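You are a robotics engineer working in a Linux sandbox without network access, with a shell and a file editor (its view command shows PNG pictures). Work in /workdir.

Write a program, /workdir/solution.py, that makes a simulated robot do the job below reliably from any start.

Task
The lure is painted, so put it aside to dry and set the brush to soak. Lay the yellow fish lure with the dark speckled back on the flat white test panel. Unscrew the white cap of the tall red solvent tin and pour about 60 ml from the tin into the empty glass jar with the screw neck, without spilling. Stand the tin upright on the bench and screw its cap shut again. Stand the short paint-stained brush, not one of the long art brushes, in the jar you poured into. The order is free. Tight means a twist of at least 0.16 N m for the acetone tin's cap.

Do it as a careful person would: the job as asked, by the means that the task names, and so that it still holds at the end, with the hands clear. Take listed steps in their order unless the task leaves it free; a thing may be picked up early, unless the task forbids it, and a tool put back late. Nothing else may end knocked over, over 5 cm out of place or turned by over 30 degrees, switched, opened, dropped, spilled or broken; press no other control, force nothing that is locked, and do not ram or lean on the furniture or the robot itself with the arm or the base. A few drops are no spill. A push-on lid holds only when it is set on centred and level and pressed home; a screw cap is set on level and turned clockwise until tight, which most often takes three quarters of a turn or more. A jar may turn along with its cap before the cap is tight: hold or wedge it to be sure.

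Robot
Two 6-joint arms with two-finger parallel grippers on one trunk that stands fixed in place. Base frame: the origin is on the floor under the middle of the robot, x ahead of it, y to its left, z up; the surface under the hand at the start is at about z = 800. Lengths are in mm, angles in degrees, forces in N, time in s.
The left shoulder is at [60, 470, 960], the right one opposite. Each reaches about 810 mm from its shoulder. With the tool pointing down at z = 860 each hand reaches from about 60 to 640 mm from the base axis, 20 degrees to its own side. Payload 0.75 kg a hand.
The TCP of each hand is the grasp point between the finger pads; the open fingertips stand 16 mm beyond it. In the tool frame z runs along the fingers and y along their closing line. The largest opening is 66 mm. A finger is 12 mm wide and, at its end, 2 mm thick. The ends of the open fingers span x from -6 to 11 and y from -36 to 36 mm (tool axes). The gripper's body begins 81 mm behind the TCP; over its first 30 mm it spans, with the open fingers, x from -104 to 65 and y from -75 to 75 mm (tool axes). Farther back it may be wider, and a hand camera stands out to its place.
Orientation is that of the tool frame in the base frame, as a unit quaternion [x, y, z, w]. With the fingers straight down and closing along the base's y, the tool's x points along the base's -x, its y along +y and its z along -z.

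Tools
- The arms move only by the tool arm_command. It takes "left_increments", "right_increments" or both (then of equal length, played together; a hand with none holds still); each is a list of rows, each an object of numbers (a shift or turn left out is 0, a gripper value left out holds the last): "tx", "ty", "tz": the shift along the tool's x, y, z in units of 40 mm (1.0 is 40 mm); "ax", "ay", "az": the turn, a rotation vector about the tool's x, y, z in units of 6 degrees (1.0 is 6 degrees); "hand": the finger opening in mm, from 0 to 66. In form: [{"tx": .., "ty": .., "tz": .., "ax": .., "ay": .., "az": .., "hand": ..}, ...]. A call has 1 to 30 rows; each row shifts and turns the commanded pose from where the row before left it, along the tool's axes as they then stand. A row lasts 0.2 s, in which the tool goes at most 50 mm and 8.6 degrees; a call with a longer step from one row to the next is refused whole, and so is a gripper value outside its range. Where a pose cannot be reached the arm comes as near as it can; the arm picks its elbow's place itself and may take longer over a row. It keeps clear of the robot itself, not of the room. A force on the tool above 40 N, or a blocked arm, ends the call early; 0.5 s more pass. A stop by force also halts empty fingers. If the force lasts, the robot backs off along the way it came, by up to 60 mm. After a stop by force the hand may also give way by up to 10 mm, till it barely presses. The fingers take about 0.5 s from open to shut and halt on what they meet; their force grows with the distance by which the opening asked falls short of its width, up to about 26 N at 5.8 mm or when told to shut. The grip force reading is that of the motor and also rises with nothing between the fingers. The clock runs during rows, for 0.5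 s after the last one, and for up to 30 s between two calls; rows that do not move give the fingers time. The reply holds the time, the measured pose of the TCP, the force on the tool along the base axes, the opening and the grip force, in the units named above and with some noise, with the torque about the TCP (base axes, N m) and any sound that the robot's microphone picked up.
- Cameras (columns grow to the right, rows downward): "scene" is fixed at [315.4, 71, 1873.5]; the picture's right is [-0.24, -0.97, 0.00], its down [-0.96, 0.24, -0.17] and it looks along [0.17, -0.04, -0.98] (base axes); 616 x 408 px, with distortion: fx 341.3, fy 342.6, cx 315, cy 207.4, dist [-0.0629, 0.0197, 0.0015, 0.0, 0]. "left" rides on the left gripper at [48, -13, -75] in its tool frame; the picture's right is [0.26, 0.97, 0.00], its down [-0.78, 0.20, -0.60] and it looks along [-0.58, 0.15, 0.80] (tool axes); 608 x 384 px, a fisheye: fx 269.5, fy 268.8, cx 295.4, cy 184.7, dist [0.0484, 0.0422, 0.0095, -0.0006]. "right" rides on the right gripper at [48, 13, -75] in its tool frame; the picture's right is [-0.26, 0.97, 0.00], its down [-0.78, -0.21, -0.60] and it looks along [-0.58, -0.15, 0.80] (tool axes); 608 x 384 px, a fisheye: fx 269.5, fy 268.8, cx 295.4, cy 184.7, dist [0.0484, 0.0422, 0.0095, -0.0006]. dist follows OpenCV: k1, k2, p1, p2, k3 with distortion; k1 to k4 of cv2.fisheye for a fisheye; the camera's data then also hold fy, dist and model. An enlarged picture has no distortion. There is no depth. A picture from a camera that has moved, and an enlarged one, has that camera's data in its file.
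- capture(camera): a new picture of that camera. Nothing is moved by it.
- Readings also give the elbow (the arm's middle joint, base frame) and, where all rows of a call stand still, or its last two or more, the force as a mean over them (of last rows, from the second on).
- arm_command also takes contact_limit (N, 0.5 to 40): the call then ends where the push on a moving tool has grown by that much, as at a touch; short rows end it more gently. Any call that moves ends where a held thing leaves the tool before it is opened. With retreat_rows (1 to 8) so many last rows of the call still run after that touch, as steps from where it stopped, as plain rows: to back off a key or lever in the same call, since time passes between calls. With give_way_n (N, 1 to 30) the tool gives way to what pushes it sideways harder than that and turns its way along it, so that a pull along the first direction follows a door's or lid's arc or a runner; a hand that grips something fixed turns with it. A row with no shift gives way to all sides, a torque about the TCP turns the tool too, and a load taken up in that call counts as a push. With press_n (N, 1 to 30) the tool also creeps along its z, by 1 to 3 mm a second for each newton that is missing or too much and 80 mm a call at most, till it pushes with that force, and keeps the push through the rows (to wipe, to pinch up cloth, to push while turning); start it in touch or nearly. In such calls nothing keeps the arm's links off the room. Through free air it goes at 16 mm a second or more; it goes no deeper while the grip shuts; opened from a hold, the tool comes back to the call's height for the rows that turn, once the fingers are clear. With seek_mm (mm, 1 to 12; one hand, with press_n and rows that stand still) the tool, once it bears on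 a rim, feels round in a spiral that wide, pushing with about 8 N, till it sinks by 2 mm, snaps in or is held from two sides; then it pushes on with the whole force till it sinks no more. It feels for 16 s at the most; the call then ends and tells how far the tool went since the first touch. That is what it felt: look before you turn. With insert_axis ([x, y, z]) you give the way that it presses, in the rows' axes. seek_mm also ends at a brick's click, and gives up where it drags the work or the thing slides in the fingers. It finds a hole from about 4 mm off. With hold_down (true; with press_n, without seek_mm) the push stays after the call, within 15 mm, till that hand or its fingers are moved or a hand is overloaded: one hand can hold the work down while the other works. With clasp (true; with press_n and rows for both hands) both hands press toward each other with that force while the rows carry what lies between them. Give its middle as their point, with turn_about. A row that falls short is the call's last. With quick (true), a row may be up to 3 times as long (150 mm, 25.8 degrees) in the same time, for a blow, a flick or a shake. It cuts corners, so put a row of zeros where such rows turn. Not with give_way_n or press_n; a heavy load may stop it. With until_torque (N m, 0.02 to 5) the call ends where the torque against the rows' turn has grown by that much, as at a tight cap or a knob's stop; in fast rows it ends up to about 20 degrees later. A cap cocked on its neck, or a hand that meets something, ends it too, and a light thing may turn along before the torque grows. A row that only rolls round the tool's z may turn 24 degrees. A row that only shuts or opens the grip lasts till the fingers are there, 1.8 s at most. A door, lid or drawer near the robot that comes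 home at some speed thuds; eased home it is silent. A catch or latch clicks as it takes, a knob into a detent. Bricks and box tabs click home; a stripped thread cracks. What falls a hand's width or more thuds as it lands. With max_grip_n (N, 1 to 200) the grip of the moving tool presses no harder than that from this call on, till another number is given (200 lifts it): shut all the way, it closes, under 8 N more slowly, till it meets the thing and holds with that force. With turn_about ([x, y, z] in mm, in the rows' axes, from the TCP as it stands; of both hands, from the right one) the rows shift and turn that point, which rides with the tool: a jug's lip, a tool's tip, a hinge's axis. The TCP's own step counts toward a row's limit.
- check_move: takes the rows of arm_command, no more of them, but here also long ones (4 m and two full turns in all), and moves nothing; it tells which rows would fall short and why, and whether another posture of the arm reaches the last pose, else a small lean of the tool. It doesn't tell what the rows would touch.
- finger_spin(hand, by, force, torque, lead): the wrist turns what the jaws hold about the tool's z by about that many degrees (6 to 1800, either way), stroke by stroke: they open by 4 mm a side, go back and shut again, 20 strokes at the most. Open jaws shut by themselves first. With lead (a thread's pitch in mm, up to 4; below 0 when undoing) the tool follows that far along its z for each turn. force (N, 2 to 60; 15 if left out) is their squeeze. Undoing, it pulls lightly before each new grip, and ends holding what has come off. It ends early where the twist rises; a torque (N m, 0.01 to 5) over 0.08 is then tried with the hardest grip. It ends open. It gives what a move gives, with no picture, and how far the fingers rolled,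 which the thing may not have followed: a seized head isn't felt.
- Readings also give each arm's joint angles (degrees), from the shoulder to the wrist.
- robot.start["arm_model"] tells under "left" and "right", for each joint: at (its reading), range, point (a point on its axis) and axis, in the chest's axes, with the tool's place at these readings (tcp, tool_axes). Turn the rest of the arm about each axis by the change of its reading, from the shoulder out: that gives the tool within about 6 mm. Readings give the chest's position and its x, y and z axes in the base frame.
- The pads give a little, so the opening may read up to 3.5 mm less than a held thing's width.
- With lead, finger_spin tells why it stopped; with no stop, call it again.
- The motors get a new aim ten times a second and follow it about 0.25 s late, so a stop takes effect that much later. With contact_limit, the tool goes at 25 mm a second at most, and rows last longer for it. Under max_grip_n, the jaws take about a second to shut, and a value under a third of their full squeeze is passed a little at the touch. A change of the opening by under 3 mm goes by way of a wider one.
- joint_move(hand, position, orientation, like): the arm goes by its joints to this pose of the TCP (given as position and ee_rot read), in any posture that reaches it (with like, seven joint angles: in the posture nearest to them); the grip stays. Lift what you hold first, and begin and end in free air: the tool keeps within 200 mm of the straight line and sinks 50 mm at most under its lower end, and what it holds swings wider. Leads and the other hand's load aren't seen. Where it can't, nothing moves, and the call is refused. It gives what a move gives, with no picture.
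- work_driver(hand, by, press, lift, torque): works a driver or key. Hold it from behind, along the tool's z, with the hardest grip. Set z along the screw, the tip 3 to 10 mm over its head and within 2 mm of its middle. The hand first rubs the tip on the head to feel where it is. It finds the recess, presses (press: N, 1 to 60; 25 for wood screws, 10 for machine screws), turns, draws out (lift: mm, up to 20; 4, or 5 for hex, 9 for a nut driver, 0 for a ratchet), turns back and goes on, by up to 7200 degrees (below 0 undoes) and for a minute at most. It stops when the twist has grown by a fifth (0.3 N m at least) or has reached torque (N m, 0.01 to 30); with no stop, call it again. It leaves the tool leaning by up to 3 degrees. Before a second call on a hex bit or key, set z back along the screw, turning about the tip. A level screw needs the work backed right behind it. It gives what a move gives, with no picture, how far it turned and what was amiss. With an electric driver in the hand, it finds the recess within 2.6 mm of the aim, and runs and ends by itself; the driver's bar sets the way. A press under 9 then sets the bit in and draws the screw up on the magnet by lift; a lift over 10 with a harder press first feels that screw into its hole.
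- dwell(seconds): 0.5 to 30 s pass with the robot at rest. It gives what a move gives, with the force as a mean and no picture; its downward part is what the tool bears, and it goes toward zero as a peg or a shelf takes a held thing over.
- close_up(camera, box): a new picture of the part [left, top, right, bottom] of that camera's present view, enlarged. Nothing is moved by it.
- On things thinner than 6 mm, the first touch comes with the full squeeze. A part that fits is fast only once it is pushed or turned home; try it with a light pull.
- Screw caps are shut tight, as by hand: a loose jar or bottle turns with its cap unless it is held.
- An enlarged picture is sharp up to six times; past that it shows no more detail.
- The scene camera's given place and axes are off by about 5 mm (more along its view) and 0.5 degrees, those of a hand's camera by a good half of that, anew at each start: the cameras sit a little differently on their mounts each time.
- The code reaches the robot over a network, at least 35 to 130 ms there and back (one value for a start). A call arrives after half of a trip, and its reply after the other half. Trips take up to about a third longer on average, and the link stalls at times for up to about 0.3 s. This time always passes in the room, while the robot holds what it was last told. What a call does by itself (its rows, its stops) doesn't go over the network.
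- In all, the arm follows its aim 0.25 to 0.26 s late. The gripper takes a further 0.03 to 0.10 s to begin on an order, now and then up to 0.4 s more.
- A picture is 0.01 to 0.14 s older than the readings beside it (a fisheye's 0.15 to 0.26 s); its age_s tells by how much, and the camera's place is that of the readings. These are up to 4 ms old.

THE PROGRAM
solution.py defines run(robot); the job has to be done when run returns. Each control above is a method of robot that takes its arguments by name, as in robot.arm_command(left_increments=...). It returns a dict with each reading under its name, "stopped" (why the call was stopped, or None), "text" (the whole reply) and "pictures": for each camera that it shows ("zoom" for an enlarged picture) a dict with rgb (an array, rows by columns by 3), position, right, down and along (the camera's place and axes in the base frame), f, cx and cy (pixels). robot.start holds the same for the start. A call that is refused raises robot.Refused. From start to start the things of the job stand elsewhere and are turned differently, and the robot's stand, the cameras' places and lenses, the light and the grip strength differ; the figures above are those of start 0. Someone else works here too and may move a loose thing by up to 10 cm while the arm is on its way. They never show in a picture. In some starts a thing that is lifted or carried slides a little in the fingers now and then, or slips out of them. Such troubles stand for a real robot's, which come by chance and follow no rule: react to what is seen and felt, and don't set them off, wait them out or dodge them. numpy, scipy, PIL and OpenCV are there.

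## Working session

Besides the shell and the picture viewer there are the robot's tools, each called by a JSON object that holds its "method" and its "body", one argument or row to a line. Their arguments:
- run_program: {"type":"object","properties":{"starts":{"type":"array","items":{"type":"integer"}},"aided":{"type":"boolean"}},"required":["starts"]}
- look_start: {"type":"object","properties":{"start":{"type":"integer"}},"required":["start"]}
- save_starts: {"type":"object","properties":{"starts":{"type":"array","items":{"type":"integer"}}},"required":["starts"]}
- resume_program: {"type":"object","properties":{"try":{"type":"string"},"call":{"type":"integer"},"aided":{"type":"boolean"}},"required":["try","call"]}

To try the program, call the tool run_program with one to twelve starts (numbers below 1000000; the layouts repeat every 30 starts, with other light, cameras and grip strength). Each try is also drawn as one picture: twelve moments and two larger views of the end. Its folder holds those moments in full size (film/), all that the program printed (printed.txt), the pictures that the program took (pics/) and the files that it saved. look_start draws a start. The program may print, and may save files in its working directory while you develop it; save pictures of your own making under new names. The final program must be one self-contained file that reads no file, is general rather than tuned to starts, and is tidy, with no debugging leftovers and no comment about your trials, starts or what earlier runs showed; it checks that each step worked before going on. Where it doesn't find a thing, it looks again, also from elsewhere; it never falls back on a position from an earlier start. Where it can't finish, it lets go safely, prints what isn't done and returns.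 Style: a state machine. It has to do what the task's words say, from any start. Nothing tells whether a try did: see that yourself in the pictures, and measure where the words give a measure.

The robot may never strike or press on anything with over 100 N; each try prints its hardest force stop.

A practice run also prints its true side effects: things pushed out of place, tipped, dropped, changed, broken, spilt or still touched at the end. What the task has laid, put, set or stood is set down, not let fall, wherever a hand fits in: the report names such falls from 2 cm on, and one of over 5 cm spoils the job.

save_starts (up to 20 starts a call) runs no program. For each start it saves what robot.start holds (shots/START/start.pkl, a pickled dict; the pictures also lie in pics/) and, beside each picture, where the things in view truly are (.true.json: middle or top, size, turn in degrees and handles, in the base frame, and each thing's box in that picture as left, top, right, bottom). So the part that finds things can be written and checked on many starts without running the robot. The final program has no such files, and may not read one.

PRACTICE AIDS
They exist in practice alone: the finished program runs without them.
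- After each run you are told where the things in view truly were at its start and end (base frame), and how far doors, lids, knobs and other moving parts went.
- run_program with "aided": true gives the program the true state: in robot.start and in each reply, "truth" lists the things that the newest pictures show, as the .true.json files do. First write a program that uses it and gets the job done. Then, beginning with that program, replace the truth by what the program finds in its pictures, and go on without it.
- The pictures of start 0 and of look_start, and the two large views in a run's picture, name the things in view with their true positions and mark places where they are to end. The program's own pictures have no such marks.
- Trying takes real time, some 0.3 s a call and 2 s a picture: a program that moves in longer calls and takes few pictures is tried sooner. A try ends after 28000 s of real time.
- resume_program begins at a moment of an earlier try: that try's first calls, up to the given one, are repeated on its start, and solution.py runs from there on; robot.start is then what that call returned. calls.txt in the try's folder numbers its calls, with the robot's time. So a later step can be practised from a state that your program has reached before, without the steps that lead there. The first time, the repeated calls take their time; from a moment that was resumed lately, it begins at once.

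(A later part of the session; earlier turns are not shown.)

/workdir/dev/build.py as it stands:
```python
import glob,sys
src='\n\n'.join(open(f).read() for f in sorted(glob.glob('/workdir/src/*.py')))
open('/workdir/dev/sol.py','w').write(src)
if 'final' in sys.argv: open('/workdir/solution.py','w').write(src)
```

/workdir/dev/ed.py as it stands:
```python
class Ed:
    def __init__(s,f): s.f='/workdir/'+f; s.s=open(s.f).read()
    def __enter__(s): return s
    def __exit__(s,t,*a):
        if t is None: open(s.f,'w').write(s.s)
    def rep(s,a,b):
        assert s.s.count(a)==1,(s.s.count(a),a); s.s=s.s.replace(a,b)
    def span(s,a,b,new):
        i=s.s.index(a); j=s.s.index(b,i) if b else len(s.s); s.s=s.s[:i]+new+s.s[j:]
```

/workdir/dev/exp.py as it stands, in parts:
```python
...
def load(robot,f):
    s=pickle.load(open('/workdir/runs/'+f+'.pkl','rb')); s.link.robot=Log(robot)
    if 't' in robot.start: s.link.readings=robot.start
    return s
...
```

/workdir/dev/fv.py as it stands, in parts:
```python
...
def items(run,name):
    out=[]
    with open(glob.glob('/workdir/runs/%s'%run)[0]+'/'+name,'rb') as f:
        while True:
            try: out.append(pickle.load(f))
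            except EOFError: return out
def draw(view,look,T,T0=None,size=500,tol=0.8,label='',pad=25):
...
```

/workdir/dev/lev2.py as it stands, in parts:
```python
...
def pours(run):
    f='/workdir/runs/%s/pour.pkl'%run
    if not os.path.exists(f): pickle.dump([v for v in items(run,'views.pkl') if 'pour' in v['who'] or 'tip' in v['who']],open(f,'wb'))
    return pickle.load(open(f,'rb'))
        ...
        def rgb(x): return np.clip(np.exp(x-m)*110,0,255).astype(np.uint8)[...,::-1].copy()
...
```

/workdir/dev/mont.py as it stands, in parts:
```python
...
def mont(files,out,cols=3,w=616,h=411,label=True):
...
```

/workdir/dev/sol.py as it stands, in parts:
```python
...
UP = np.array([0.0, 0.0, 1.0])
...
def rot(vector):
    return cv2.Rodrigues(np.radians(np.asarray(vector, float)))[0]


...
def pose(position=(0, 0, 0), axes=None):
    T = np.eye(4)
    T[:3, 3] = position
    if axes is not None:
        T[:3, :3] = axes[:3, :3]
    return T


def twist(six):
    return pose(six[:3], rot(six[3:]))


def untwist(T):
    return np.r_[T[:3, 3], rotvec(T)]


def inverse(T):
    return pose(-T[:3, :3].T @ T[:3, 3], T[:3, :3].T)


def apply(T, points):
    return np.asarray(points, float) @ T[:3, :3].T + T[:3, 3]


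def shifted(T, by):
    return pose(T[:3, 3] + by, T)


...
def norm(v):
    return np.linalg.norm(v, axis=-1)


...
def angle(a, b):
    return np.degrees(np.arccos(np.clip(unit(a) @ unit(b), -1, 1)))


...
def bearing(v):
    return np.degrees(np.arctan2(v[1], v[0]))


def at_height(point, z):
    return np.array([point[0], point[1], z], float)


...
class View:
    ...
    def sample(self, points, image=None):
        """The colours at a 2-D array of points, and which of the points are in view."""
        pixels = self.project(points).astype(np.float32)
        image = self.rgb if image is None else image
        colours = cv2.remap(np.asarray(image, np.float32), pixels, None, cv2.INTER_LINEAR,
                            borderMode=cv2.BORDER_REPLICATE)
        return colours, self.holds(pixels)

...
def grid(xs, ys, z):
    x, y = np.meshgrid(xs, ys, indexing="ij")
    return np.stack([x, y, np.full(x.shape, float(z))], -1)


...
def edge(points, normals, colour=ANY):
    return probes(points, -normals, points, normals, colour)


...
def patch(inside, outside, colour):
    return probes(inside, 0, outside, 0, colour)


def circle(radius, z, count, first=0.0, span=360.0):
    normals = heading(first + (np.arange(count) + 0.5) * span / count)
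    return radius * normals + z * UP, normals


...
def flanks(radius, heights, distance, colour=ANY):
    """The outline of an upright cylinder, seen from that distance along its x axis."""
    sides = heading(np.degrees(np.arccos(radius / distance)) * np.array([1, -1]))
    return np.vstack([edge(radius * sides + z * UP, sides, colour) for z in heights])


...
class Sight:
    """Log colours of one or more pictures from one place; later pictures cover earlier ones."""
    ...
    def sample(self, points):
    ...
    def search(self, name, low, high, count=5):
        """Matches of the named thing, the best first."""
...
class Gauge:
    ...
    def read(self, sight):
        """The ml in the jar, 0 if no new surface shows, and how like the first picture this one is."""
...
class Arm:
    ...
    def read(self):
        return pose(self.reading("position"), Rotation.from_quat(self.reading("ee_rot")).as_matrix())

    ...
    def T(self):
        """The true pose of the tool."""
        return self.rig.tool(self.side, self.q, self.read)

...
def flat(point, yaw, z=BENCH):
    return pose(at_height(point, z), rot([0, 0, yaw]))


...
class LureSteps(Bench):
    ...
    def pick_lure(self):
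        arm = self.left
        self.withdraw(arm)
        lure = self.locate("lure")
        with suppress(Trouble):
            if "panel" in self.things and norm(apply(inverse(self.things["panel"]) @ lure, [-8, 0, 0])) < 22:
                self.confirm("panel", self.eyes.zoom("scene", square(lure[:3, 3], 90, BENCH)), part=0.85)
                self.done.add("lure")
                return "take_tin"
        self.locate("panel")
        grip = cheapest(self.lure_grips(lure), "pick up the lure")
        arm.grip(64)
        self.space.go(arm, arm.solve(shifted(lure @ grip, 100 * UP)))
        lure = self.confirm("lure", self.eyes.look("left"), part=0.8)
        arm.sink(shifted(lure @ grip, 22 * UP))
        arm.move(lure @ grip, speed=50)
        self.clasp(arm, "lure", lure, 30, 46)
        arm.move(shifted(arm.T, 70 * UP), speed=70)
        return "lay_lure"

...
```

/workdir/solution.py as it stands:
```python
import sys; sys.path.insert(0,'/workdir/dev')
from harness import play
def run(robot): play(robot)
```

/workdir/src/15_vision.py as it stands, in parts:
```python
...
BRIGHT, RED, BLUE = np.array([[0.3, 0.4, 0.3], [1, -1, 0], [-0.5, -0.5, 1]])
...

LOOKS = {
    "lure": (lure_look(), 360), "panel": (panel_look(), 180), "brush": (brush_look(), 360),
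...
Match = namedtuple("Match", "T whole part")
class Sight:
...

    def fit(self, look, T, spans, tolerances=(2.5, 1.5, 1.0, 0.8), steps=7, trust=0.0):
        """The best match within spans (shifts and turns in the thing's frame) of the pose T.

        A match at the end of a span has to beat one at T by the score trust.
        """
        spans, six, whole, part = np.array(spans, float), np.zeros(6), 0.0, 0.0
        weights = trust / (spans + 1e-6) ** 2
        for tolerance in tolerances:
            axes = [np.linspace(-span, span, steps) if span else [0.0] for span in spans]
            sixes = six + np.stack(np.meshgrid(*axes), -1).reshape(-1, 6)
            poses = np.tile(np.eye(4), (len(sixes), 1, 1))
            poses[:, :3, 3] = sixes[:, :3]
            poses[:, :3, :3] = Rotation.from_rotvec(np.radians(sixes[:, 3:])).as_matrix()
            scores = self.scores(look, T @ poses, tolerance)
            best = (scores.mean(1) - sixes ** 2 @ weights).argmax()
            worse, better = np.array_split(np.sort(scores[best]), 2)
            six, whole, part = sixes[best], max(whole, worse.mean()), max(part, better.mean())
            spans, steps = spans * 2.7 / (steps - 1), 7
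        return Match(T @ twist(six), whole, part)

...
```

```bash
cd /workdir && tail -32 runs/021_start7/out.txt | cut -c1-200; cat dev/fv.py dev/t6.py dev/lev2.py; cat dev/plan0.py; cat dev/st.sh dev/ln.sh; nproc; df -h . | tail -1
```

```text
CRASH Traceback (most recent call last):
  File "/workdir/dev/harness.py", line 86, in play
    G['job']=Job(log); G['job'].work()
                       ~~~~~~~~~~~~~^^
  File "/workdir/dev/sol.py", line 1588, in work
    state = self.step(state)
  File "/workdir/dev/harness.py", line 72, in step
    try: return _step(self,state)
                ~~~~~^^^^^^^^^^^^
  File "/workdir/dev/sol.py", line 1596, in step
    return getattr(self, state)()
           ~~~~~~~~~~~~~~~~~~~~^^
  File "/workdir/dev/sol.py", line 1530, in pick_brush
    self.locate("jar")
    ~~~~~~~~~~~^^^^^^^
  File "/workdir/dev/sol.py", line 1122, in locate
    for sight, low, high in self.sights(name):
                            ~~~~~~~~~~~^^^^^^
  File "/workdir/dev/sol.py", line 1117, in sights
    self.space.go(arm, arm.solve(pose(point, aim(arm.facing(point), 85))))
    ~~~~~~~~~~~~~^^^^^^^^^^^^^^^^^^^^^^^^^^^^^^^^^^^^^^^^^^^^^^^^^^^^^^^^^
  File "/workdir/dev/sol.py", line 998, in go
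    needed = min(30, self.margins(arm, [arm.goal, q]).min() - 3)
                     ~~~~~~~~~~~~^^^^^^^^^^^^^^^^^^^^
  File "/workdir/dev/sol.py", line 982, in margins
    balls = np.vstack(self.body(arm, q))
                      ~~~~~~~~~^^^^^^^^
  File "/workdir/dev/sol.py", line 947, in body
    elbow, wrist, T = arm.chain.frames(q + arm.rig.offsets(arm.side))
                                       ~~^~~~~~~~~~~~~~~~~~~~~~~~~~~
TypeError: unsupported operand type(s) for +: 'NoneType' and 'float'

"""fv.py RUN n1 n2 ... : draws the fits made at those call numbers (RUN may be repeated) -> view/m.png ; vN: plain view N"""
import sys,glob,pickle; sys.path.insert(0,'/workdir/dev')
from sol import *
from mont import mont
def items(run,name):
    out=[]
    with open(glob.glob('/workdir/runs/%s'%run)[0]+'/'+name,'rb') as f:
        while True:
            try: out.append(pickle.load(f))
            except EOFError: return out
def draw(view,look,T,T0=None,size=500,tol=0.8,label='',pad=25):
    P=apply(T,look[:,0]); px=view.project(P); sc=Sight(view).scores(look,T[None],tol)[0]
    H,W=view.rgb.shape[:2]; ok=view.holds(px)
    lo=np.clip(px[ok].min(0)-pad,0,[W,H]).astype(int); hi=np.clip(px[ok].max(0)+pad,0,[W,H]).astype(int)
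    s=size/(hi-lo).max(); im=cv2.resize(view.rgb[lo[1]:hi[1],lo[0]:hi[0],::-1].astype(np.uint8),None,fx=s,fy=s,interpolation=cv2.INTER_CUBIC)
    if T0 is not None:
        for p in view.project(apply(T0,look[:,0])): cv2.circle(im,tuple(((p-lo+.5)*s).astype(int).tolist()),1,(255,128,0),-1)
    for p,c in zip(px,sc): cv2.circle(im,tuple(((p-lo+.5)*s).astype(int).tolist()),2,(0,255,0) if c>.5 else (0,220,220) if c>.15 else (0,0,255),-1)
    cv2.putText(im,label,(3,12),0,0.45,(255,0,255),1)
    return im
if __name__=='__main__':
    ims=[]
    for a in sys.argv[1:]:
        if '_' in a: run=a; F=V=None; continue
        if a[0]=='v':
            V=V or items(run,'views.pkl')
            for v in V:
                if v['n']==int(a[1:]): im=v['view'].rgb[...,::-1].astype(np.uint8).copy(); cv2.putText(im,run+' '+a,(3,14),0,0.5,(255,0,255),1); ims.append(im)
        else:
            F=F or items(run,'fits.pkl')
            ims+=[draw(f['view'],f['look'],f['m'].T,f['T'],label='%s %d'%(run,f['n'])) for f in F if f['n']==int(a)]
    c=min(3,len(ims)) if len(ims)<10 else 4
    mont(ims,'/workdir/view/m.png',c,*((500,400) if c<4 else (400,300)))
from lev2 import *
np.set_printoptions(precision=1,suppress=True,linewidth=200)
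ims=[]
for k in [0,1,2,3,4,6,7,8,9,10,11,12]:
    v=[v for v in pours('021_start%d'%k) if v['camera']=='scene' and 'tip' in v['who']][0]
    a=v['arms']['right']; tin=a['T']@a['hold']; view=v['view']
    off=v['things']['jar'][:3,3]-at_height(v['truth']['jar'],800); true=shifted(tin,v['truth']['tin'][:3]+off-apply(tin,[0,0,86]))
    z,x=np.meshgrid(np.arange(10,200,.5),np.arange(-45,45,.5))
    eye=apply(inverse(true),view.eye); F=true@twist([0,0,0,0,0,bearing(eye)])
    c,_=view.sample(apply(F,np.stack([0*x,x,z],-1))); c=np.clip(c/c.mean((0,1))*100,0,255).astype(np.uint8)[...,::-1].copy()
    for zz,r in ((132,26),(146,26),(158,13),(172,13),(60,26),(110,26)):
        for s in (1,-1): cv2.circle(c,(int((zz-10)*2),int((s*r+45)*2)),2,(0,255,0),-1)
    ims.append(c)
mont(ims,'/workdir/view/m.png',3,500,237)
from fv import *
import os
def pours(run):
    f='/workdir/runs/%s/pour.pkl'%run
    if not os.path.exists(f): pickle.dump([v for v in items(run,'views.pkl') if 'pour' in v['who'] or 'tip' in v['who']],open(f,'wb'))
    return pickle.load(open(f,'rb'))
def tilt(v): a=v['arms']['right']; return angle((a['T']@a['hold'])[:3,2],UP)
if __name__=='__main__':
    ims=[]
    for run in sys.argv[1:]:
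        V=[v for v in pours(run) if 'glance' in v['who']]; G=Gauge(Sight(V[0]['view']),V[0]['things']['jar'][:3,3]); m=G.before.mean((0,1))
        def rgb(x): return np.clip(np.exp(x-m)*110,0,255).astype(np.uint8)[...,::-1].copy()
        ims.append(rgb(G.before))
        for v in [V[7],V[-2],V[-1]]:
            ml,l=G.read(Sight(v['view'])); d=G.dbg[1]
            if v is V[-1]: ims.append(rgb(d+G.before))
            im=cv2.cvtColor(np.clip(128+400*blur(d@np.float32(BLUE),1.5),0,255).astype(np.uint8),cv2.COLOR_GRAY2BGR); cv2.putText(im,'%s %.0f@%.0f'%(run[4:],ml,tilt(v)),(5,25),0,0.8,(255,0,255),2); ims.append(im)
    mont(ims,'/workdir/view/m.png',5,300,280)
"""Offline check of the planners on the true layouts."""
from harness import *
import common
class Fake:
    Refused=KeyError
def make(i):
    s,T=common.load(i); r=Fake(); r.start=s; J=Job(r)
    for k,v in NAMES.items():
        if k!='cap':
            if v not in T: T.update(common.load(i+30)[1]) if i<10 else None
            if v not in T: return None
            J.things[k]=flat(T[v]['centre'],T[v]['yaw'])
    b=np.array(T['painting bench top']['top'])-[695,250,0]
    for j,c in enumerate(((535,15),(580,70),(600,-10))): J.things['cup %d'%j]=flat(b[:2]+c,0)
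    J.cluttered=lambda foot:0.5*(foot[0]<b[0]+290)
    return J
def best(o): return min(o,key=lambda x:x[0],default=(np.inf,None))
def check(J):
    out=''
    c,g=best(J.lure_grips(J.things['lure'])); out+=' lure %.0f'%c
    if c<np.inf:
        out+=' p%.0f'%(90-angle(g[:3,2],-UP)); J.things['lure']=best(J.lure_places(inverse(g)))[1]@inverse(g)
    foot=J.things['tin'][:3,3]; c,T=best(J.tin_grips(foot,8,85)); c2,_=best(J.tin_grips(foot,45,122)); out+=' | tin %.0f steep %.0f cap %.0f'%(c,c2,J.cap_strain(foot))
    R=J.right; R.held='tin'; R.hold=inverse(pose([0,0,85],aim(0,8))); J.things.pop('tin'); J.stands=[foot]
    c,T=best(J.work_spots()); out+=' spot %.0f %s'%(c,T[:2,3] if T is not None else ''); spot=T
    jar=J.things['jar'][:3,3]; c,w=best(J.pour_ways(jar)); out+=' | pour %.0f'%c
    if c<np.inf:
        out+=' d%.0f'%(w[0]-R.facing(jar)); c,T=best(J.lookouts(jar,w[1])); out+=' watch %.0f %s'%(c,T[:3,3].round() if c<np.inf else '')
    R.held=None; J.things['tin']=spot@R.hold
    c,g=best(J.brush_grips(J.things['brush'])); out+=' | brush %.0f'%c
    if c<np.inf: out+=' p%.0f %+.0f'%(angle(g[:3,2],[1,0,0]),np.sign(g[0,0]))
    return out
if __name__=='__main__':
    for i in range(30):
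        J=make(i); t0=time.time()
        if J: print(i,check(J),'%.0fs'%(time.time()-t0))
#!/bin/bash
# st.sh RUN STATE [lines]: the trace from that state on
awk -v s="STATE $2" 'index($0,s){p=1} p' /workdir/runs/$1/out.txt | head -${3:-30} | sed -E 's/ +/ /g; s/\[ /[/g' | cut -c1-${4:-190}
#!/bin/bash
# ln.sh RUN from to [width]
awk -v a=$2 -v b=$3 '/^  [0-9]+ /{n=$1} n>=a && n<=b' /workdir/runs/$1/out.txt | sed -E 's/ +/ /g; s/\[ /[/g; s/ M[-0-9.]+\/[-0-9.]+//' | cut -c1-${4:-190}
2
/dev/vda        252G  5.5G   76G   7% /
```

```bash
cd /workdir && dev/st.sh 021_start7 pick_brush 20 170; grep -h "search jar" runs/021_*/out.txt | awk '{print $3}' | tr -d "[',"| sort -n | tr '\n' ' '; cat dev/mont.py
```

```text
STATE pick_brush call 193 t 342.0 cpu 41
 search jar ['0.54', '0.00', '0.00', '0.00'] [459.6 -225.8] 0 err [-7.4 -3.8]
 search jar ['0.33', '0.00', '0.00', '0.00'] [459.5 -226.1] 0 err [-7.5 -4.1]
 search jar ['0.42', '0.00', '0.00', '0.00'] [459.6 -226.2] 0 err [-7.4 -4.2]
 205 347 sights/go l p[378.5 251.5 1066.9] e3.7 q[34 2 86 -3 88 4] w50.2 F16/-6 M0.03/-0.01 
 206 look pick_brush/locate/sights left marks 148
 search jar ['0.00', '0.00', '0.00', '0.00'] [505.9 428.2] 0 err [38.9 650.2]
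CRASH Traceback (most recent call last):
 File "/workdir/dev/harness.py", line 86, in play
 G['job']=Job(log); G['job'].work()
 ~~~~~~~~~~~~~^^
 File "/workdir/dev/sol.py", line 1588, in work
 state = self.step(state)
 File "/workdir/dev/harness.py", line 72, in step
 try: return _step(self,state)
 ~~~~~^^^^^^^^^^^^
 File "/workdir/dev/sol.py", line 1596, in step
 return getattr(self, state)()
 ~~~~~~~~~~~~~~~~~~~~^^
 File "/workdir/dev/sol.py", line 1530, in pick_brush
0.00 0.33 0.39 0.42 0.53 0.54 0.57 0.63 0.64 0.73 0.75 0.75 0.76 0.76 0.76 0.78 0.78 0.80 0.81 0.81 0.81 0.81 0.82 0.82 0.82 0.82 0.82 0.82 0.83 0.83 0.83 0.83 0.83 0.84 0.84 0.84 0.84 0.84 0.85 0.86 0.86 0.86 0.86 0.86 0.87 0.87 0.87 0.87 0.88 0.88 0.88 0.89 0.89 0.89 0.90 0.90 0.91 0.91 0.91 0.91 0.92 0.93 0.93 0.93 0.95 import sys,cv2,numpy as np,glob
def mont(files,out,cols=3,w=616,h=411,label=True):
    ims=[]
    for f in files:
        im=cv2.imread(f) if isinstance(f,str) else f
        s=min(w/im.shape[1],h/im.shape[0]); im=cv2.resize(im,None,fx=s,fy=s,interpolation=cv2.INTER_AREA if s<1 else cv2.INTER_CUBIC)
        c=np.zeros((h,w,3),np.uint8); c[:im.shape[0],:im.shape[1]]=im[:h,:w]
        if label and isinstance(f,str): cv2.putText(c,'/'.join(f.split('/')[-3:])[-36:].replace('pics/',''),(3,12),0,0.4,(255,255,255),1)
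        ims.append(c)
    while len(ims)%cols: ims.append(np.zeros((h,w,3),np.uint8))
    cv2.imwrite(out,np.vstack([np.hstack(ims[i:i+cols]) for i in range(0,len(ims),cols)]))
if __name__=='__main__':
    cols,w,h=map(int,sys.argv[1:4]); mont(sys.argv[4:],'/workdir/view/m.png',cols,w,h)
```

```bash
cd /workdir/dev && cat > t7.py <<'E'
from fv import *
import os
ims=[]; data=[]
for k in [0,1,2,3,4,6,7,8,9,10,11,12]:
    V=items('021_start%d'%k,'views.pkl')
    a=[v for v in V if v['camera']=='scene' and 'pick_brush' in v['who']][0]
    b=[v for v in V if v['camera']=='scene' and 'soak' in v['who']]
    c=[v for v in V if v['camera']=='right' and 'soak' in v['who']]
    e=[v for v in V if v['camera']=='scene' and 'take_tin' in v['who']][0]
    data.append((k,e,a,b,c))
    for v in [a]+b[-1:]:
        j=v['things']['jar'][:3,3]
        im,_=v['view'].sample(grid(j[0]-np.arange(-60,60,.5),j[1]-np.arange(-60,60,.5),900)); im=im.astype(np.uint8)[...,::-1].copy()
        m=Sight(v['view']).search('jar',j[:2]-25,j[:2]+25)[0]
        cv2.putText(im,'%d %.2f %.2f'%(k,m.whole,m.part),(3,14),0,0.5,(255,255,255),1); ims.append(im)
pickle.dump(data,open('/workdir/runs/jars021.pkl','wb'))
mont(ims,'/workdir/view/m.png',6,240,240)
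E
python3 t7.py
```

```text
(no output)
```

View /workdir/view/m.png

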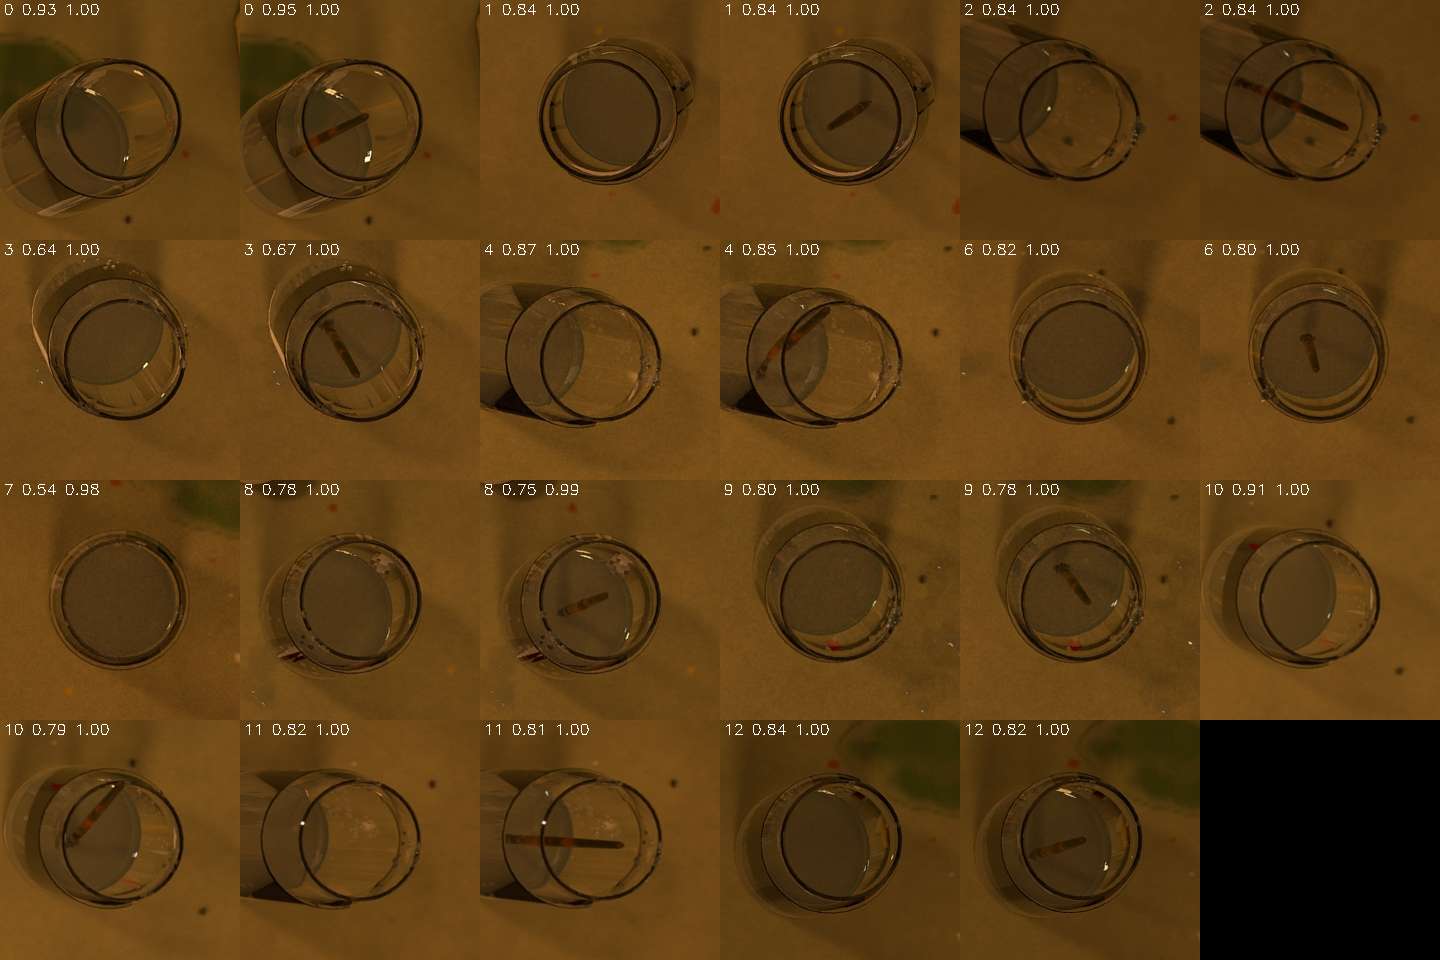

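```bash
cd /workdir && python3 - <<'E'
import re,glob,collections
D=collections.defaultdict(list)
for f in glob.glob('runs/02[01]_*/out.txt'):
    for m in re.finditer(r"search (\w+) \[(.*?)\] ",open(f).read()):
        D[m[1]].append([float(x.strip(" '")) for x in m[2].split(',')])
for k,v in D.items():
    print(k,'first',sorted(x[0] for x in v)[:8],'second',sorted(x[1 if k!='cup' else 3] for x in v if len(x)>(1 if k!='cup' else 3))[-8:])
E
cat dev/t2.py dev/data.py; grep -A3 "STATE pour" runs/021_start10/out.txt | cut -c1-150; dev/st.sh 021_start10 pour 60 150
```

```text
lure first [0.61, 0.65, 0.67, 0.67, 0.67, 0.69, 0.72, 0.75] second [0.36, 0.37, 0.39, 0.39, 0.4, 0.4, 0.42, 0.42]
panel first [0.97, 0.97, 0.97, 0.97, 0.98, 0.98, 0.98, 0.99] second [1.0, 1.0, 1.0, 1.0, 1.0, 1.0, 1.0, 1.0]
brush first [0.0, 0.7, 0.73, 0.73, 0.74, 0.74, 0.75, 0.76] second [0.44, 0.44, 0.45, 0.45, 0.45, 0.46, 0.47, 0.49]
tin first [0.91, 0.92, 0.92, 0.92, 0.92, 0.92, 0.92, 0.92] second [0.96, 0.96, 0.98, 0.98, 0.98, 0.98, 0.98, 0.98]
jar first [0.0, 0.33, 0.39, 0.42, 0.53, 0.54, 0.57, 0.63] second [0.0, 0.0, 0.0, 0.0, 0.0, 0.0, 0.02, 0.06]
cup first [0.57, 0.57, 0.6, 0.63, 0.64, 0.68, 0.68, 0.69] second [0.64, 0.68, 0.7, 0.72, 0.74, 0.83, 0.92, 0.94]
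from data import *
for d in sorted(glob.glob('/workdir/runs/013*')):
    V,T,A=survey(d); S=Sight(*V); out=d[-2:]; t0=time.time()
    for n in ('lure','panel','tin','jar','brush'):
        f=S.search(n,(200,-520),(800,560)); e=f[0][0][:2,3]-T[n]['centre'][:2]
        per=LOOKS[n][1]
        out+=' | %s %.2f/%.2f %3.0f %3.0f %s'%(n,f[0][1],max([x[1] for x in f[1:] if norm(x[0][:2,3]-f[0][0][:2,3])>60]+[0]),*e,'%2.0f'%((bearing(f[0][0][:,0])-T[n]['yaw']+per/2)%per-per/2) if per else '')
    f=S.search('cup',(200,-520),(800,560),8); cups=np.array([t['centre'] for t in A if 'cup' in t['name']])
    print(out,['%.2f%s'%(s,'*' if norm(cups[:,:2]-P[:2,3]).min()<20 else P[:2,3].round()) for P,s in f[2:5]],'%.1f'%(time.time()-t0))
from exp import *
import glob
NAMES={'lure':'yellow zander lure','panel':'white test panel','tin':'acetone tin','cap':"acetone tin's cap",'jar':'waste paint jar','brush':'stained paint brush'}
def survey(d):
    L=readlog(d); views=[]; T={}; ALL=[]
    for n,k,r,_ in L[:12]:
        if n in('capture','close_up') and k['camera']=='scene': views.append(View(list(r['pictures'].values())[0]))
        for t in r.get('truth',[]):
            T[t['name']]=t
            if t not in ALL: ALL.append(t)
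    return views,{k:T[v] for k,v in NAMES.items()},ALL
def mosaic(views,P):
    out=np.zeros(P.shape,np.float32)
    for v in views:
        c,s=v.sample(P); out[s]=c[s]
    return out
def tpose(t): return pose(t['centre'],rot([0,0,t['yaw']]))
def show(rows,f='m'):
    cv2.imwrite('/workdir/view/%s.png'%f,np.vstack([np.hstack(r) for r in rows]).clip(0,255).astype(np.uint8)[...,::-1])
STATE pour call 105 t 200.0 cpu 34
  106 206 park/go l p[ 231.1  559.4 1108.6] e1.6 q[-27 -30 109  -1 102 165] w29.2 F10/4 M-0.04/-0.06 cap[229,560,1100,-141,1]e[-2,1,-1] 
  107 close_up  cap[229,561,1100,-141,1]e[-2,2,-1]
    search jar ['0.87', '0.00', '0.00', '0.00'] [ 423.5 -295.4] 0 err [ 0.5 -0.4]
STATE pour call 105 t 200.0 cpu 34
 106 206 park/go l p[231.1 559.4 1108.6] e1.6 q[-27 -30 109 -1 102 165] w29.2 F10/4 M-0.04/-0.06 cap[229,560,1100,-141,1]e[-2,1,-1] 
 107 close_up cap[229,561,1100,-141,1]e[-2,2,-1]
 search jar ['0.87', '0.00', '0.00', '0.00'] [423.5 -295.4] 0 err [0.5 -0.4]
 108 211 pour/carry r p[391.3 -201.9 916.8] e2.5 q[54 18 142 41 -66 -17] w46.4 F17/-12 M0.03/0.18 tin[381,-198,916,150,3]e[-10,4,-2] cap[228,560,1099,
 109 218 pour/go l p[515.8 170. 1026.1] e289.5 q[19 23 78 50 66 -9] w29.2 F16/-2 M-0.34/0.12 tin[381,-200,917,150,3]e[-9,3,-2] cap[516,165,1020,11,50]
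 110 221 pour/go l p[452.9 -84.5 905.3] e1.8 q[43 52 61 76 47 -98] w29.2 F20/3 M-0.39/0.12 cap[451,-92,903,-44,65]e[-1,0,1] 
 111 close_up cap[451,-92,903,-44,66]e[-1,0,1]
 fit pour/confirm 0.89 1.00 [423.7 -295.4 800. ] d [0.2 0. 0. 0. 0. 0. ]
 112 225 tip/move r p[402.8 -229.7 911.8] e1.9 q[43 19 147 21 -71 36] w46.4 F8/5 M-0.23/-0.10 tin[393,-227,911,159,45]e[-10,4,-1] cap[451,-92,904,-44,
 113 look pour/tip right marks 0
 114 look pour/tip left marks 22
 115 close_up tin[393,-228,911,159,45]e[-9,3,-1]
 fit pour/tip/__init__ 0.38 0.94 [424.2 -295.5 801.9] d [0. -0.6 1.9 0. 0. 0. ]
 116 229 tip/move r p[400.1 -221.7 911.1] e3.0 q[44 21 146 21 -73 44] w46.4 F11/4 M-0.16/0.09 tin[391,-220,911,164,53]e[-9,3,-1] cap[451,-93,903,-44,6
 GAUGE [0.0, 0.84] tilt 53.3
 118 233 tip/move r p[397.9 -217.7 913.9] e2.1 q[45 21 146 22 -74 52] w46.4 F8/6 M-0.14/0.05 tin[388,-215,913,169,61]e[-10,4,-1] 
 GAUGE [0.0, 0.8] tilt 60.9
 120 236 tip/move r p[396.2 -214.1 917.3] e4.1 q[45 21 146 21 -75 56] w46.4 F5/-0 M-0.11/0.07 tin[387,-212,917,173,66]e[-9,3,-1] 
 GAUGE [0.0, 0.67] tilt 65.5
 122 238 tip/move r p[396.1 -213.3 920.2] e3.7 q[45 20 146 21 -75 60] w46.4 F14/-14 M-0.09/0.09 tin[387,-211,920,176,69]e[-9,4,0] cap[451,-93,902,-44,
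 GAUGE [0.0, 0.49] tilt 69.2
 125 241 tip/move r p[395.9 -210.8 924.1] e5.4 q[45 20 146 21 -75 64] w46.4 F12/-12 M-0.07/0.08 tin[386,-209,924,180,73]e[-10,3,0] 
 126 close_up cap[451,-93,902,-44,65]e[-1,1,0]
 GAUGE [0.0, 0.4] tilt 73.1
 127 243 tip/move r p[396.1 -210.6 926.9] e4.9 q[45 20 146 21 -75 68] w46.4 F13/-13 M-0.04/0.05 tin[387,-209,926,-176,77]e[-9,3,-1] 
 GAUGE [9.52, 0.33] tilt 77.1
 129 246 tip/move r p[396.4 -210.4 929.6] e5.0 q[45 20 146 21 -75 71] w46.4 F11/-10 M-0.05/0.09 tin[387,-208,929,-173,80]e[-9,4,-1] cap[451,-93,901,-4
 GAUGE [11.28, 0.44] tilt 80.2
 131 248 tip/move r p[396.2 -209.9 933.6] e6.2 q[45 19 146 21 -75 74] w46.4 F17/-16 M-0.03/0.05 tin[387,-208,933,-170,83]e[-9,3,0] 
 GAUGE [10.22, 0.53] tilt 83.2
 133 250 tip/move r p[395.8 -211. 934.6] e4.4 q[45 19 146 21 -76 77] w46.4 F17/-14 M-0.06/-0.08 tin[386,-209,934,-167,86]e[-9,3,0] 
 GAUGE [12.34, 0.54] tilt 86.2
 135 253 tip/move r p[397. -213.8 937.6] e3.6 q[45 18 146 20 -76 80] w46.4 F17/-15 M-0.01/0.00 tin[387,-212,937,-163,89]e[-10,3,0] cap[451,-93,900,-44
 GAUGE [53.59, 0.51] tilt 89.3
 137 255 tip/move r p[396.9 -214. 937.7] e3.6 q[45 18 147 20 -76 80] w46.4 F16/-15 M-0.02/-0.02 
 GAUGE [64.87, 0.45] tilt 89.3
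 139 258 tip/move r p[397.6 -215.3 918.4] e1.8 q[45 20 146 22 -74 60] w46.3 F11/6 M-0.04/0.05 tin[388,-213,918,175,69]e[-9,4,-1] cap[451,-93,899,-44,6
 GAUGE [66.63, 0.46] tilt 69.0
 141 262 pour/move r p[389.8 -199.9 912.9] e2.2 q[54 18 142 41 -66 -17] w46.3 F13/6 M-0.02/0.12 tin[380,-197,913,150,2]e[-9,3,-1] 
 142 269 park/go l p[229.7 559.5 1114.3] e4.3 q[-28 -30 108 -1 103 -98] w29.2 F11/6 M-0.04/0.09 tin[380,-195,913,150,2]e[-10,4,-2] cap[229,560,1106,-4
 143 270 park/go l p[228.7 560. 1114. ] e4.1 q[-28 -30 108 -1 103 -98] w29.2 F11/6 M-0.03/0.07 cap[228,561,1105,-43,1]e[-1,1,-1] 
 144 275 stand_tin/carry r p[318.1 81.8 903.2] e2.2 q[64 36 105 2 -44 -5] w46.3 F15/6 M-0.05/-0.07 tin[312,78,905,-164,3]e[-6,-3,1] cap[227,561,1105,-
 145 276 stand_tin/nudge r p[319.7 80.9 892.6] e0.2 q[64 38 105 2 -45 -4] w46.3 F15/5 M-0.05/0.10 tin[314,77,894,-164,3]e[-6,-3,0] 
 146 277 touch/move r p[320.4 81.1 890.6] e1.0 q[64 38 105 2 -45 -5] w46.3 F15/6 M-0.07/0.12 tin[315,77,892,-165,3]e[-5,-3,0] 
 147 278 touch/move r p[320.7 80.9 887.4] e1.1 q[64 39 105 2 -46 -5] w46.3 F14/6 M-0.03/-0.05 tin[315,77,889,-165,3]e[-6,-3,0] cap[226,561,1105,-43,1]
 148 278 touch/move r p[321. 81. 885.7] e2.3 q[64 39 105 2 -46 -5] w46.3 F16/7 M-0.04/-0.04 tin[315,77,887,-165,3]e[-6,-3,0] 
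 149 279 touch/move r p[321.3 81.9 885.5] e5.0 q[64 40 104 2 -46 -5] w46.4 F16/9 M-0.06/0.02 tin[316,79,887,-165,3]e[-5,-2,0] cap[226,560,1105,-43,1]e
STATE seat_cap call 149 t 279.1 cpu 37
 150 285 seat_cap/go l p[314.4 98.4 1020.4] e4.5 q[56 18 73 -1 89 166] w29.2 F19/-7 M-0.03/-0.01 tin[316,80,887,-165,2]e[-6,-2,0] cap[315,100,1013,136
 151 look seat_cap left marks 55
 fit seat_cap 0.70 0.98 [314.2 97.9 1021.9] d [0.8 -1. -0.4 0. -1.4 -0. ]
 fit seat_cap 0.76 0.98 [314.4 73.3 798.7] d [-7. -8.9 -2. 0. 0. 0. ]
 152 287 sink/move l p[315.3 74.4 1003.2] e0.5 q[58 23 69 -1 88 166] w29.2 F17/-3 M0.00/0.01 cap[315,76,996,135,1]e[0,1,1] 
 153 288 sink/nudge l p[315.7 73.8 993.6] e1.5 q[58 23 71 -1 86 166] w29.2 F7/6 M-0.05/0.05 cap[315,76,987,135,1]e[-1,2,1] 
 154 290 seat_cap/move l p[316. 74.6 979.9] e3.7 q[57 23 74 -1 83 166] w29.2 F6/6 M-0.01/-0.05 cap[316,76,973,135,9]e[0,1,1] 
 155 291 seat_cap/ease l p[316.4 74.5 979.3] e0.4 q[57 23 74 -1 83 166] w29.2 F6/6 M0.03/0.04 
STATE tighten call 155 t 291.0 cpu 38
 156 298 tighten/roll l p[317.1 76.4 978.8] e3.1 q[57 23 74 -1 83 -12] w29.2 F15/13 M0.07/-0.09 tin[317,80,887,-165,2]e[-6,-2,1] cap[317,77,972,-42,6]
 157 303 tighten/roll l p[318.5 77.1 977.2] e3.2 q[57 23 75 -1 82 -166] w29.2 F21/16 M0.06/-0.04 tin[317,80,886,-165,1]e[-6,-2,0] cap[318,78,971,164,1
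```

```bash
cd /workdir/dev && cat > t6.py <<'E'
from lev2 import *
np.set_printoptions(precision=1,suppress=True,linewidth=200)
def tin_side_look(tin, eye):
    eye = apply(inverse(tin), eye)
    d = norm(eye[:2])
    look = np.vstack([flanks(26, range(34, 126, 10), d, 3 * RED), flanks(26, (130, 136, 142), d), flanks(12.5, (162, 166, 170), d),
                      edge(circle(26, LAB, 10, -60, 120)[0], UP, 3 * RED), edge(circle(26, LOW, 8, -60, 120)[0], -UP, 3 * RED)])
    look[:, :4] = look[:, :4] @ rot([0, 0, bearing(eye)]).T
    return look
ims=[]; LAB=float(sys.argv[1]); LOW=float(sys.argv[2])
for k in [0,1,2,3,4,6,7,8,9,10,11,12]:
    v=[v for v in pours('021_start%d'%k) if v['camera']=='scene' and 'tip' in v['who']][0]
    a=v['arms']['right']; tin=a['T']@a['hold']; view=v['view']
    off=v['things']['jar'][:3,3]-at_height(v['truth']['jar'],800); true=shifted(tin,v['truth']['tin'][:3]+off-apply(tin,[0,0,86]))
    look=tin_side_look(tin,view.eye); look[:,[0,2],2]-=86
    m=Sight(view).fit(look,tin@pose([0,0,86]),[16,0,16,0,10,0],(2.5,1.5,1,.6),steps=13)
    print(k,'%.2f %.2f'%m[1:],untwist(inverse(tin@pose([0,0,86]))@m.T),'vs true',untwist(inverse(true@pose([0,0,86]))@m.T)[:3],view.eye,view.rgb.shape)
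    if k in (0,1,2,7,8,10): ims.append(draw(view,look,m.T,label=str(k),pad=60))
mont(ims,'/workdir/view/m.png',3,500,400)
E
python3 t6.py 128 30
```

```text
0 0.25 0.97 [-5.9  0.  -5.1  0.   1.5 -0. ] vs true [-0.4 -0.7 -2. ] [ 310.4   73.4 1876. ] (411, 616, 3)
1 0.23 0.96 [-4.8  0.  -7.  -0.   1.3 -0. ] vs true [ 1.  -2.1 -4.7] [ 479.  -286.8 1840.1] (411, 616, 3)
2 0.21 0.98 [-5.4  0.   0.7 -0.   1.3  0. ] vs true [-0.5 -0.  -2.2] [ 661.5  331.8 1887.5] (411, 616, 3)
3 0.17 0.97 [-7.   0.  -0.5  0.   4.8  0. ] vs true [-3.2 -0.4 -0.4] [ 569.3   54.3 1853.6] (411, 616, 3)
4 0.20 0.94 [-7.8 -0.  -8.1  0.   1.4  0. ] vs true [-0.7 -1.7 -3.1] [ 551.5  435.  2157.7] (411, 616, 3)
6 0.32 0.98 [ -6.   -0.  -15.2  -0.    0.4  -0. ] vs true [ -1.   -0.4 -17.4] [ 625.6 -167.4 1836.1] (411, 616, 3)
7 0.32 0.99 [-7.6  0.  -5.2  0.   1.7  0. ] vs true [ 1.8 -1.5 -2.4] [ 457.2 -165.6 1854.4] (411, 616, 3)
8 0.32 0.96 [-7.   0.  -5.   0.   1.1 -0. ] vs true [ 0.6 -1.5 -3.1] [ 357.8   67.3 1904.9] (411, 616, 3)
9 0.42 1.00 [-6.9  0.  -3.8 -0.   1.1  0. ] vs true [-1.1 -1.2 -3.7] [ 632.  -151.  1856.5] (411, 616, 3)
10 0.15 1.00 [-7.7  0.  -9.1 -0.  -2.4 -0. ] vs true [-1.2 -1.8 -3.5] [ 484.3    5.8 1882.1] (411, 616, 3)
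11 0.33 1.00 [-7.8  0.  -5.1 -0.   1.1 -0. ] vs true [-1.4 -0.4 -2.7] [ 510.8  376.7 1808.8] (411, 616, 3)
12 0.24 0.99 [ -5.3  -0.  -18.2   0.    0.9   0. ] vs true [ -2.1  -1.  -16.6] [ 413.2   31.  1905.4] (411, 616, 3)
```

View /workdir/view/m.png

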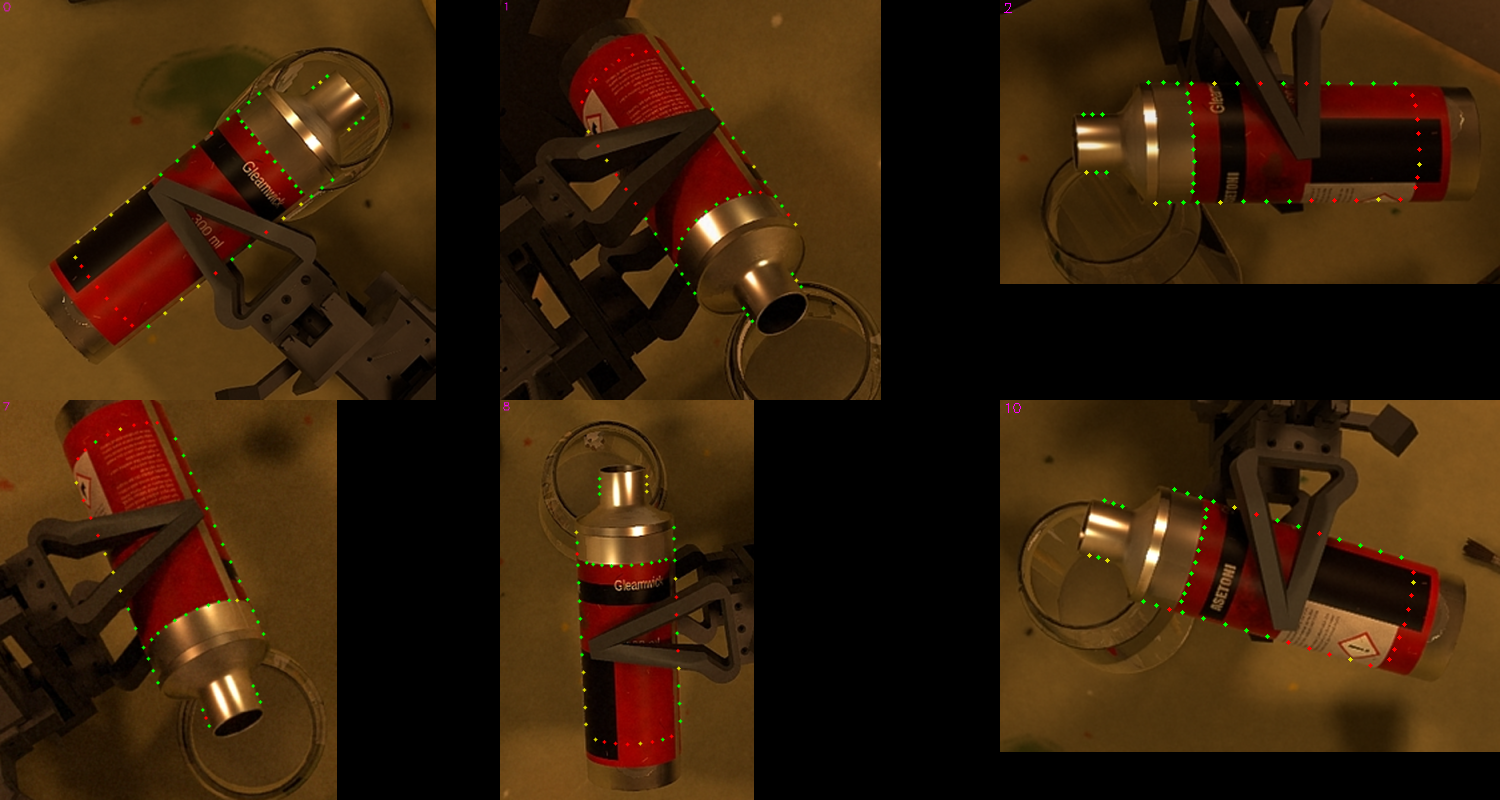

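```bash
cd /workdir/dev && python3 - <<'E'
from ed import Ed
with Ed('dev/t6.py') as e:
    e.span("    look = np.vstack","    look[:, :4]",'''    arc = circle(26, 0, 10, -60, 120)[0]
    look = np.vstack([flanks(26, range(20, 125, 10), d, 3 * RED), flanks(26, range(20, 145, 10), d), flanks(12, (162, 166, 170), d),
                      edge(arc + LAB * UP, UP, 3 * RED), edge(arc + LOW * UP, -UP, 3 * RED), patch(arc + 121 * UP, arc + 136 * UP, 3 * RED)])
''')
E
python3 t6.py 125 15
```

```text
0 0.68 1.00 [-5.9  0.  -2.1  0.   1.3  0. ] vs true [-0.4 -0.7  1. ] [ 310.4   73.4 1876. ] (411, 616, 3)
1 0.63 0.99 [-5.   0.  -3.8  0.   1.1 -0. ] vs true [ 0.8 -2.1 -1.5] [ 479.  -286.8 1840.1] (411, 616, 3)
2 0.68 1.00 [-4.8  0.   2.4 -0.   0.5  0. ] vs true [ 0.  -0.  -0.4] [ 661.5  331.8 1887.5] (411, 616, 3)
3 0.59 1.00 [-4.4  0.   1.5  0.   1.4 -0. ] vs true [-0.6 -0.4  1.6] [ 569.3   54.3 1853.6] (411, 616, 3)
4 0.69 1.00 [-7.6  0.  -5.1  0.   1.5  0. ] vs true [-0.5 -1.7 -0.1] [ 551.5  435.  2157.7] (411, 616, 3)
6 0.79 1.00 [-5.9 -0.   1.2 -0.   0.4  0. ] vs true [-0.8 -0.4 -1. ] [ 625.6 -167.4 1836.1] (411, 616, 3)
7 0.68 1.00 [-7.5  0.  -2.9  0.   1.9  0. ] vs true [ 1.9 -1.5 -0. ] [ 457.2 -165.6 1854.4] (411, 616, 3)
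8 0.72 1.00 [-6.9  0.  -2.4  0.   1.1  0. ] vs true [ 0.7 -1.5 -0.5] [ 357.8   67.3 1904.9] (411, 616, 3)
9 0.76 1.00 [-6.8  0.  -0.7 -0.   1.3  0. ] vs true [-1.  -1.2 -0.6] [ 632.  -151.  1856.5] (411, 616, 3)
10 0.69 1.00 [-7.5  0.  -5.6  0.  -2.6  0. ] vs true [-0.9 -1.8 -0. ] [ 484.3    5.8 1882.1] (411, 616, 3)
11 0.71 1.00 [-7.8  0.  -2.2 -0.   1.  -0. ] vs true [-1.4 -0.4  0.1] [ 510.8  376.7 1808.8] (411, 616, 3)
12 0.78 1.00 [-4.8  0.  -1.2  0.   1.2 -0. ] vs true [-1.6 -1.   0.3] [ 413.2   31.  1905.4] (411, 616, 3)
```

```bash
cd /workdir/dev && python3 - <<'E'
from ed import Ed
with Ed('src/15_vision.py') as e:
    e.rep('''LOOKS = {''','''def tin_side_look(eye):
    """The tin's outline and red label as seen from the point eye of its frame."""
    distance, arc = norm(eye[:2]), circle(26, 0, 10, -60, 120)[0]
    look = np.vstack([flanks(26, range(20, 125, 10), distance, 3 * RED), flanks(26, range(20, 145, 10), distance),
                      edge(arc + 125 * UP, UP, 3 * RED), edge(arc + 15 * UP, -UP, 3 * RED),
                      patch(arc + 121 * UP, arc + 136 * UP, 3 * RED)])
    look[:, :4] = look[:, :4] @ rot([0, 0, bearing(eye)]).T
    return look


LOOKS = {''')
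    e.rep('''steps=7, trust=0.0):
        """The best match within spans (shifts and turns in the thing's frame) of the pose T.
''','''steps=7, trust=0.0, pivot=(0, 0, 0)):
        """The best match within spans (shifts, and turns about pivot, in the thing's frame) of the pose T.
''')
    e.rep('''            poses[:, :3, 3] = sixes[:, :3]
            poses[:, :3, :3] = Rotation.from_rotvec(np.radians(sixes[:, 3:])).as_matrix()
''','''            poses[:, :3, :3] = Rotation.from_rotvec(np.radians(sixes[:, 3:])).as_matrix()
            poses[:, :3, 3] = sixes[:, :3] + pivot - poses[:, :3, :3] @ pivot
''')
    e.rep("return Match(T @ twist(six), whole, part)","return Match(T @ poses[best], whole, part)")
E
python3 build.py; cat > t8.py <<'E'
from lev2 import *
np.set_printoptions(precision=1,suppress=True,linewidth=200)
import os
f='/workdir/runs/side021.pkl'
if not os.path.exists(f): pickle.dump([(k,v) for k in [0,1,2,3,4,6,7,8,9,10,11,12] for v in items('021_start%d'%k,'views.pkl') if 'tin_from_side' in v['who']],open(f,'wb'))
ims=[]
for k,v in pickle.load(open(f,'rb')):
    view=v['view']; a=v['arms']['right']; tin=flat(v['things']['tin'][:3,3],bearing(a['T'][:3,2]))
    look=tin_side_look(apply(inverse(tin),view.eye))
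    m=Sight(view).fit(look,tin,[12,15,0,0,0,0],steps=13)
    bad=[Sight(view).fit(look,tin@pose(d),[12,15,0,0,0,0],steps=13).whole for d in ([0,40,0],[0,-40,0],[45,0,0],[-35,0,0],[0,80,0],[0,-80,0])]
    print(k,'%.2f %.2f'%m[1:],untwist(inverse(tin)@m.T)[:2],'pitch %.0f'%(angle(a['T'][:3,2],UP)-90),np.round(bad,2).tolist())
    ims.append(draw(view,look,m.T,label=str(k),pad=40))
mont(ims[:8],'/workdir/view/m.png',4,330,380)
E
python3 t8.py | sed -E 's/(\.[0-9]{2})[0-9]+/\1/g'
```

```text
0 0.60 1.00 [-1.3 -7.2] pitch 8 [0.0, 0.07, 0.34, 0.0, 0.0, 0.0]
1 0.60 1.00 [-0.4 -3. ] pitch 8 [0.0, 0.02, 0.09, 0.01, 0.0, 0.0]
2 0.53 1.00 [-2.2  1.1] pitch 8 [0.08, 0.01, 0.28, 0.0, 0.0, 0.0]
3 0.47 1.00 [-0.9  2.1] pitch 8 [0.0, 0.01, 0.63, 0.01, 0.01, 0.0]
4 0.56 1.00 [ 0.4 -6.6] pitch 8 [0.0, 0.0, 0.33, 0.0, 0.0, 0.02]
6 0.46 1.00 [-1.8  3.6] pitch 8 [0.0, 0.0, 0.47, 0.0, 0.0, 0.0]
7 0.48 0.99 [-0.1 -1.6] pitch 8 [0.0, 0.0, 0.11, 0.0, 0.0, 0.0]
8 0.58 1.00 [-0.8  0.3] pitch 8 [0.0, 0.0, 0.29, 0.01, 0.0, 0.0]
9 0.46 1.00 [-0.3 -1.4] pitch 8 [0.0, 0.0, 0.14, 0.0, 0.0, 0.0]
10 0.50 1.00 [-5.2 -4.8] pitch 8 [0.0, 0.07, 0.62, 0.02, 0.0, 0.0]
11 0.47 1.00 [-1.9  0.4] pitch 8 [0.0, 0.01, 0.22, 0.0, 0.0, 0.0]
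12 0.37 0.99 [-2.9 -1.6] pitch 8 [0.0, 0.0, 0.13, 0.02, 0.0, 0.0]
```

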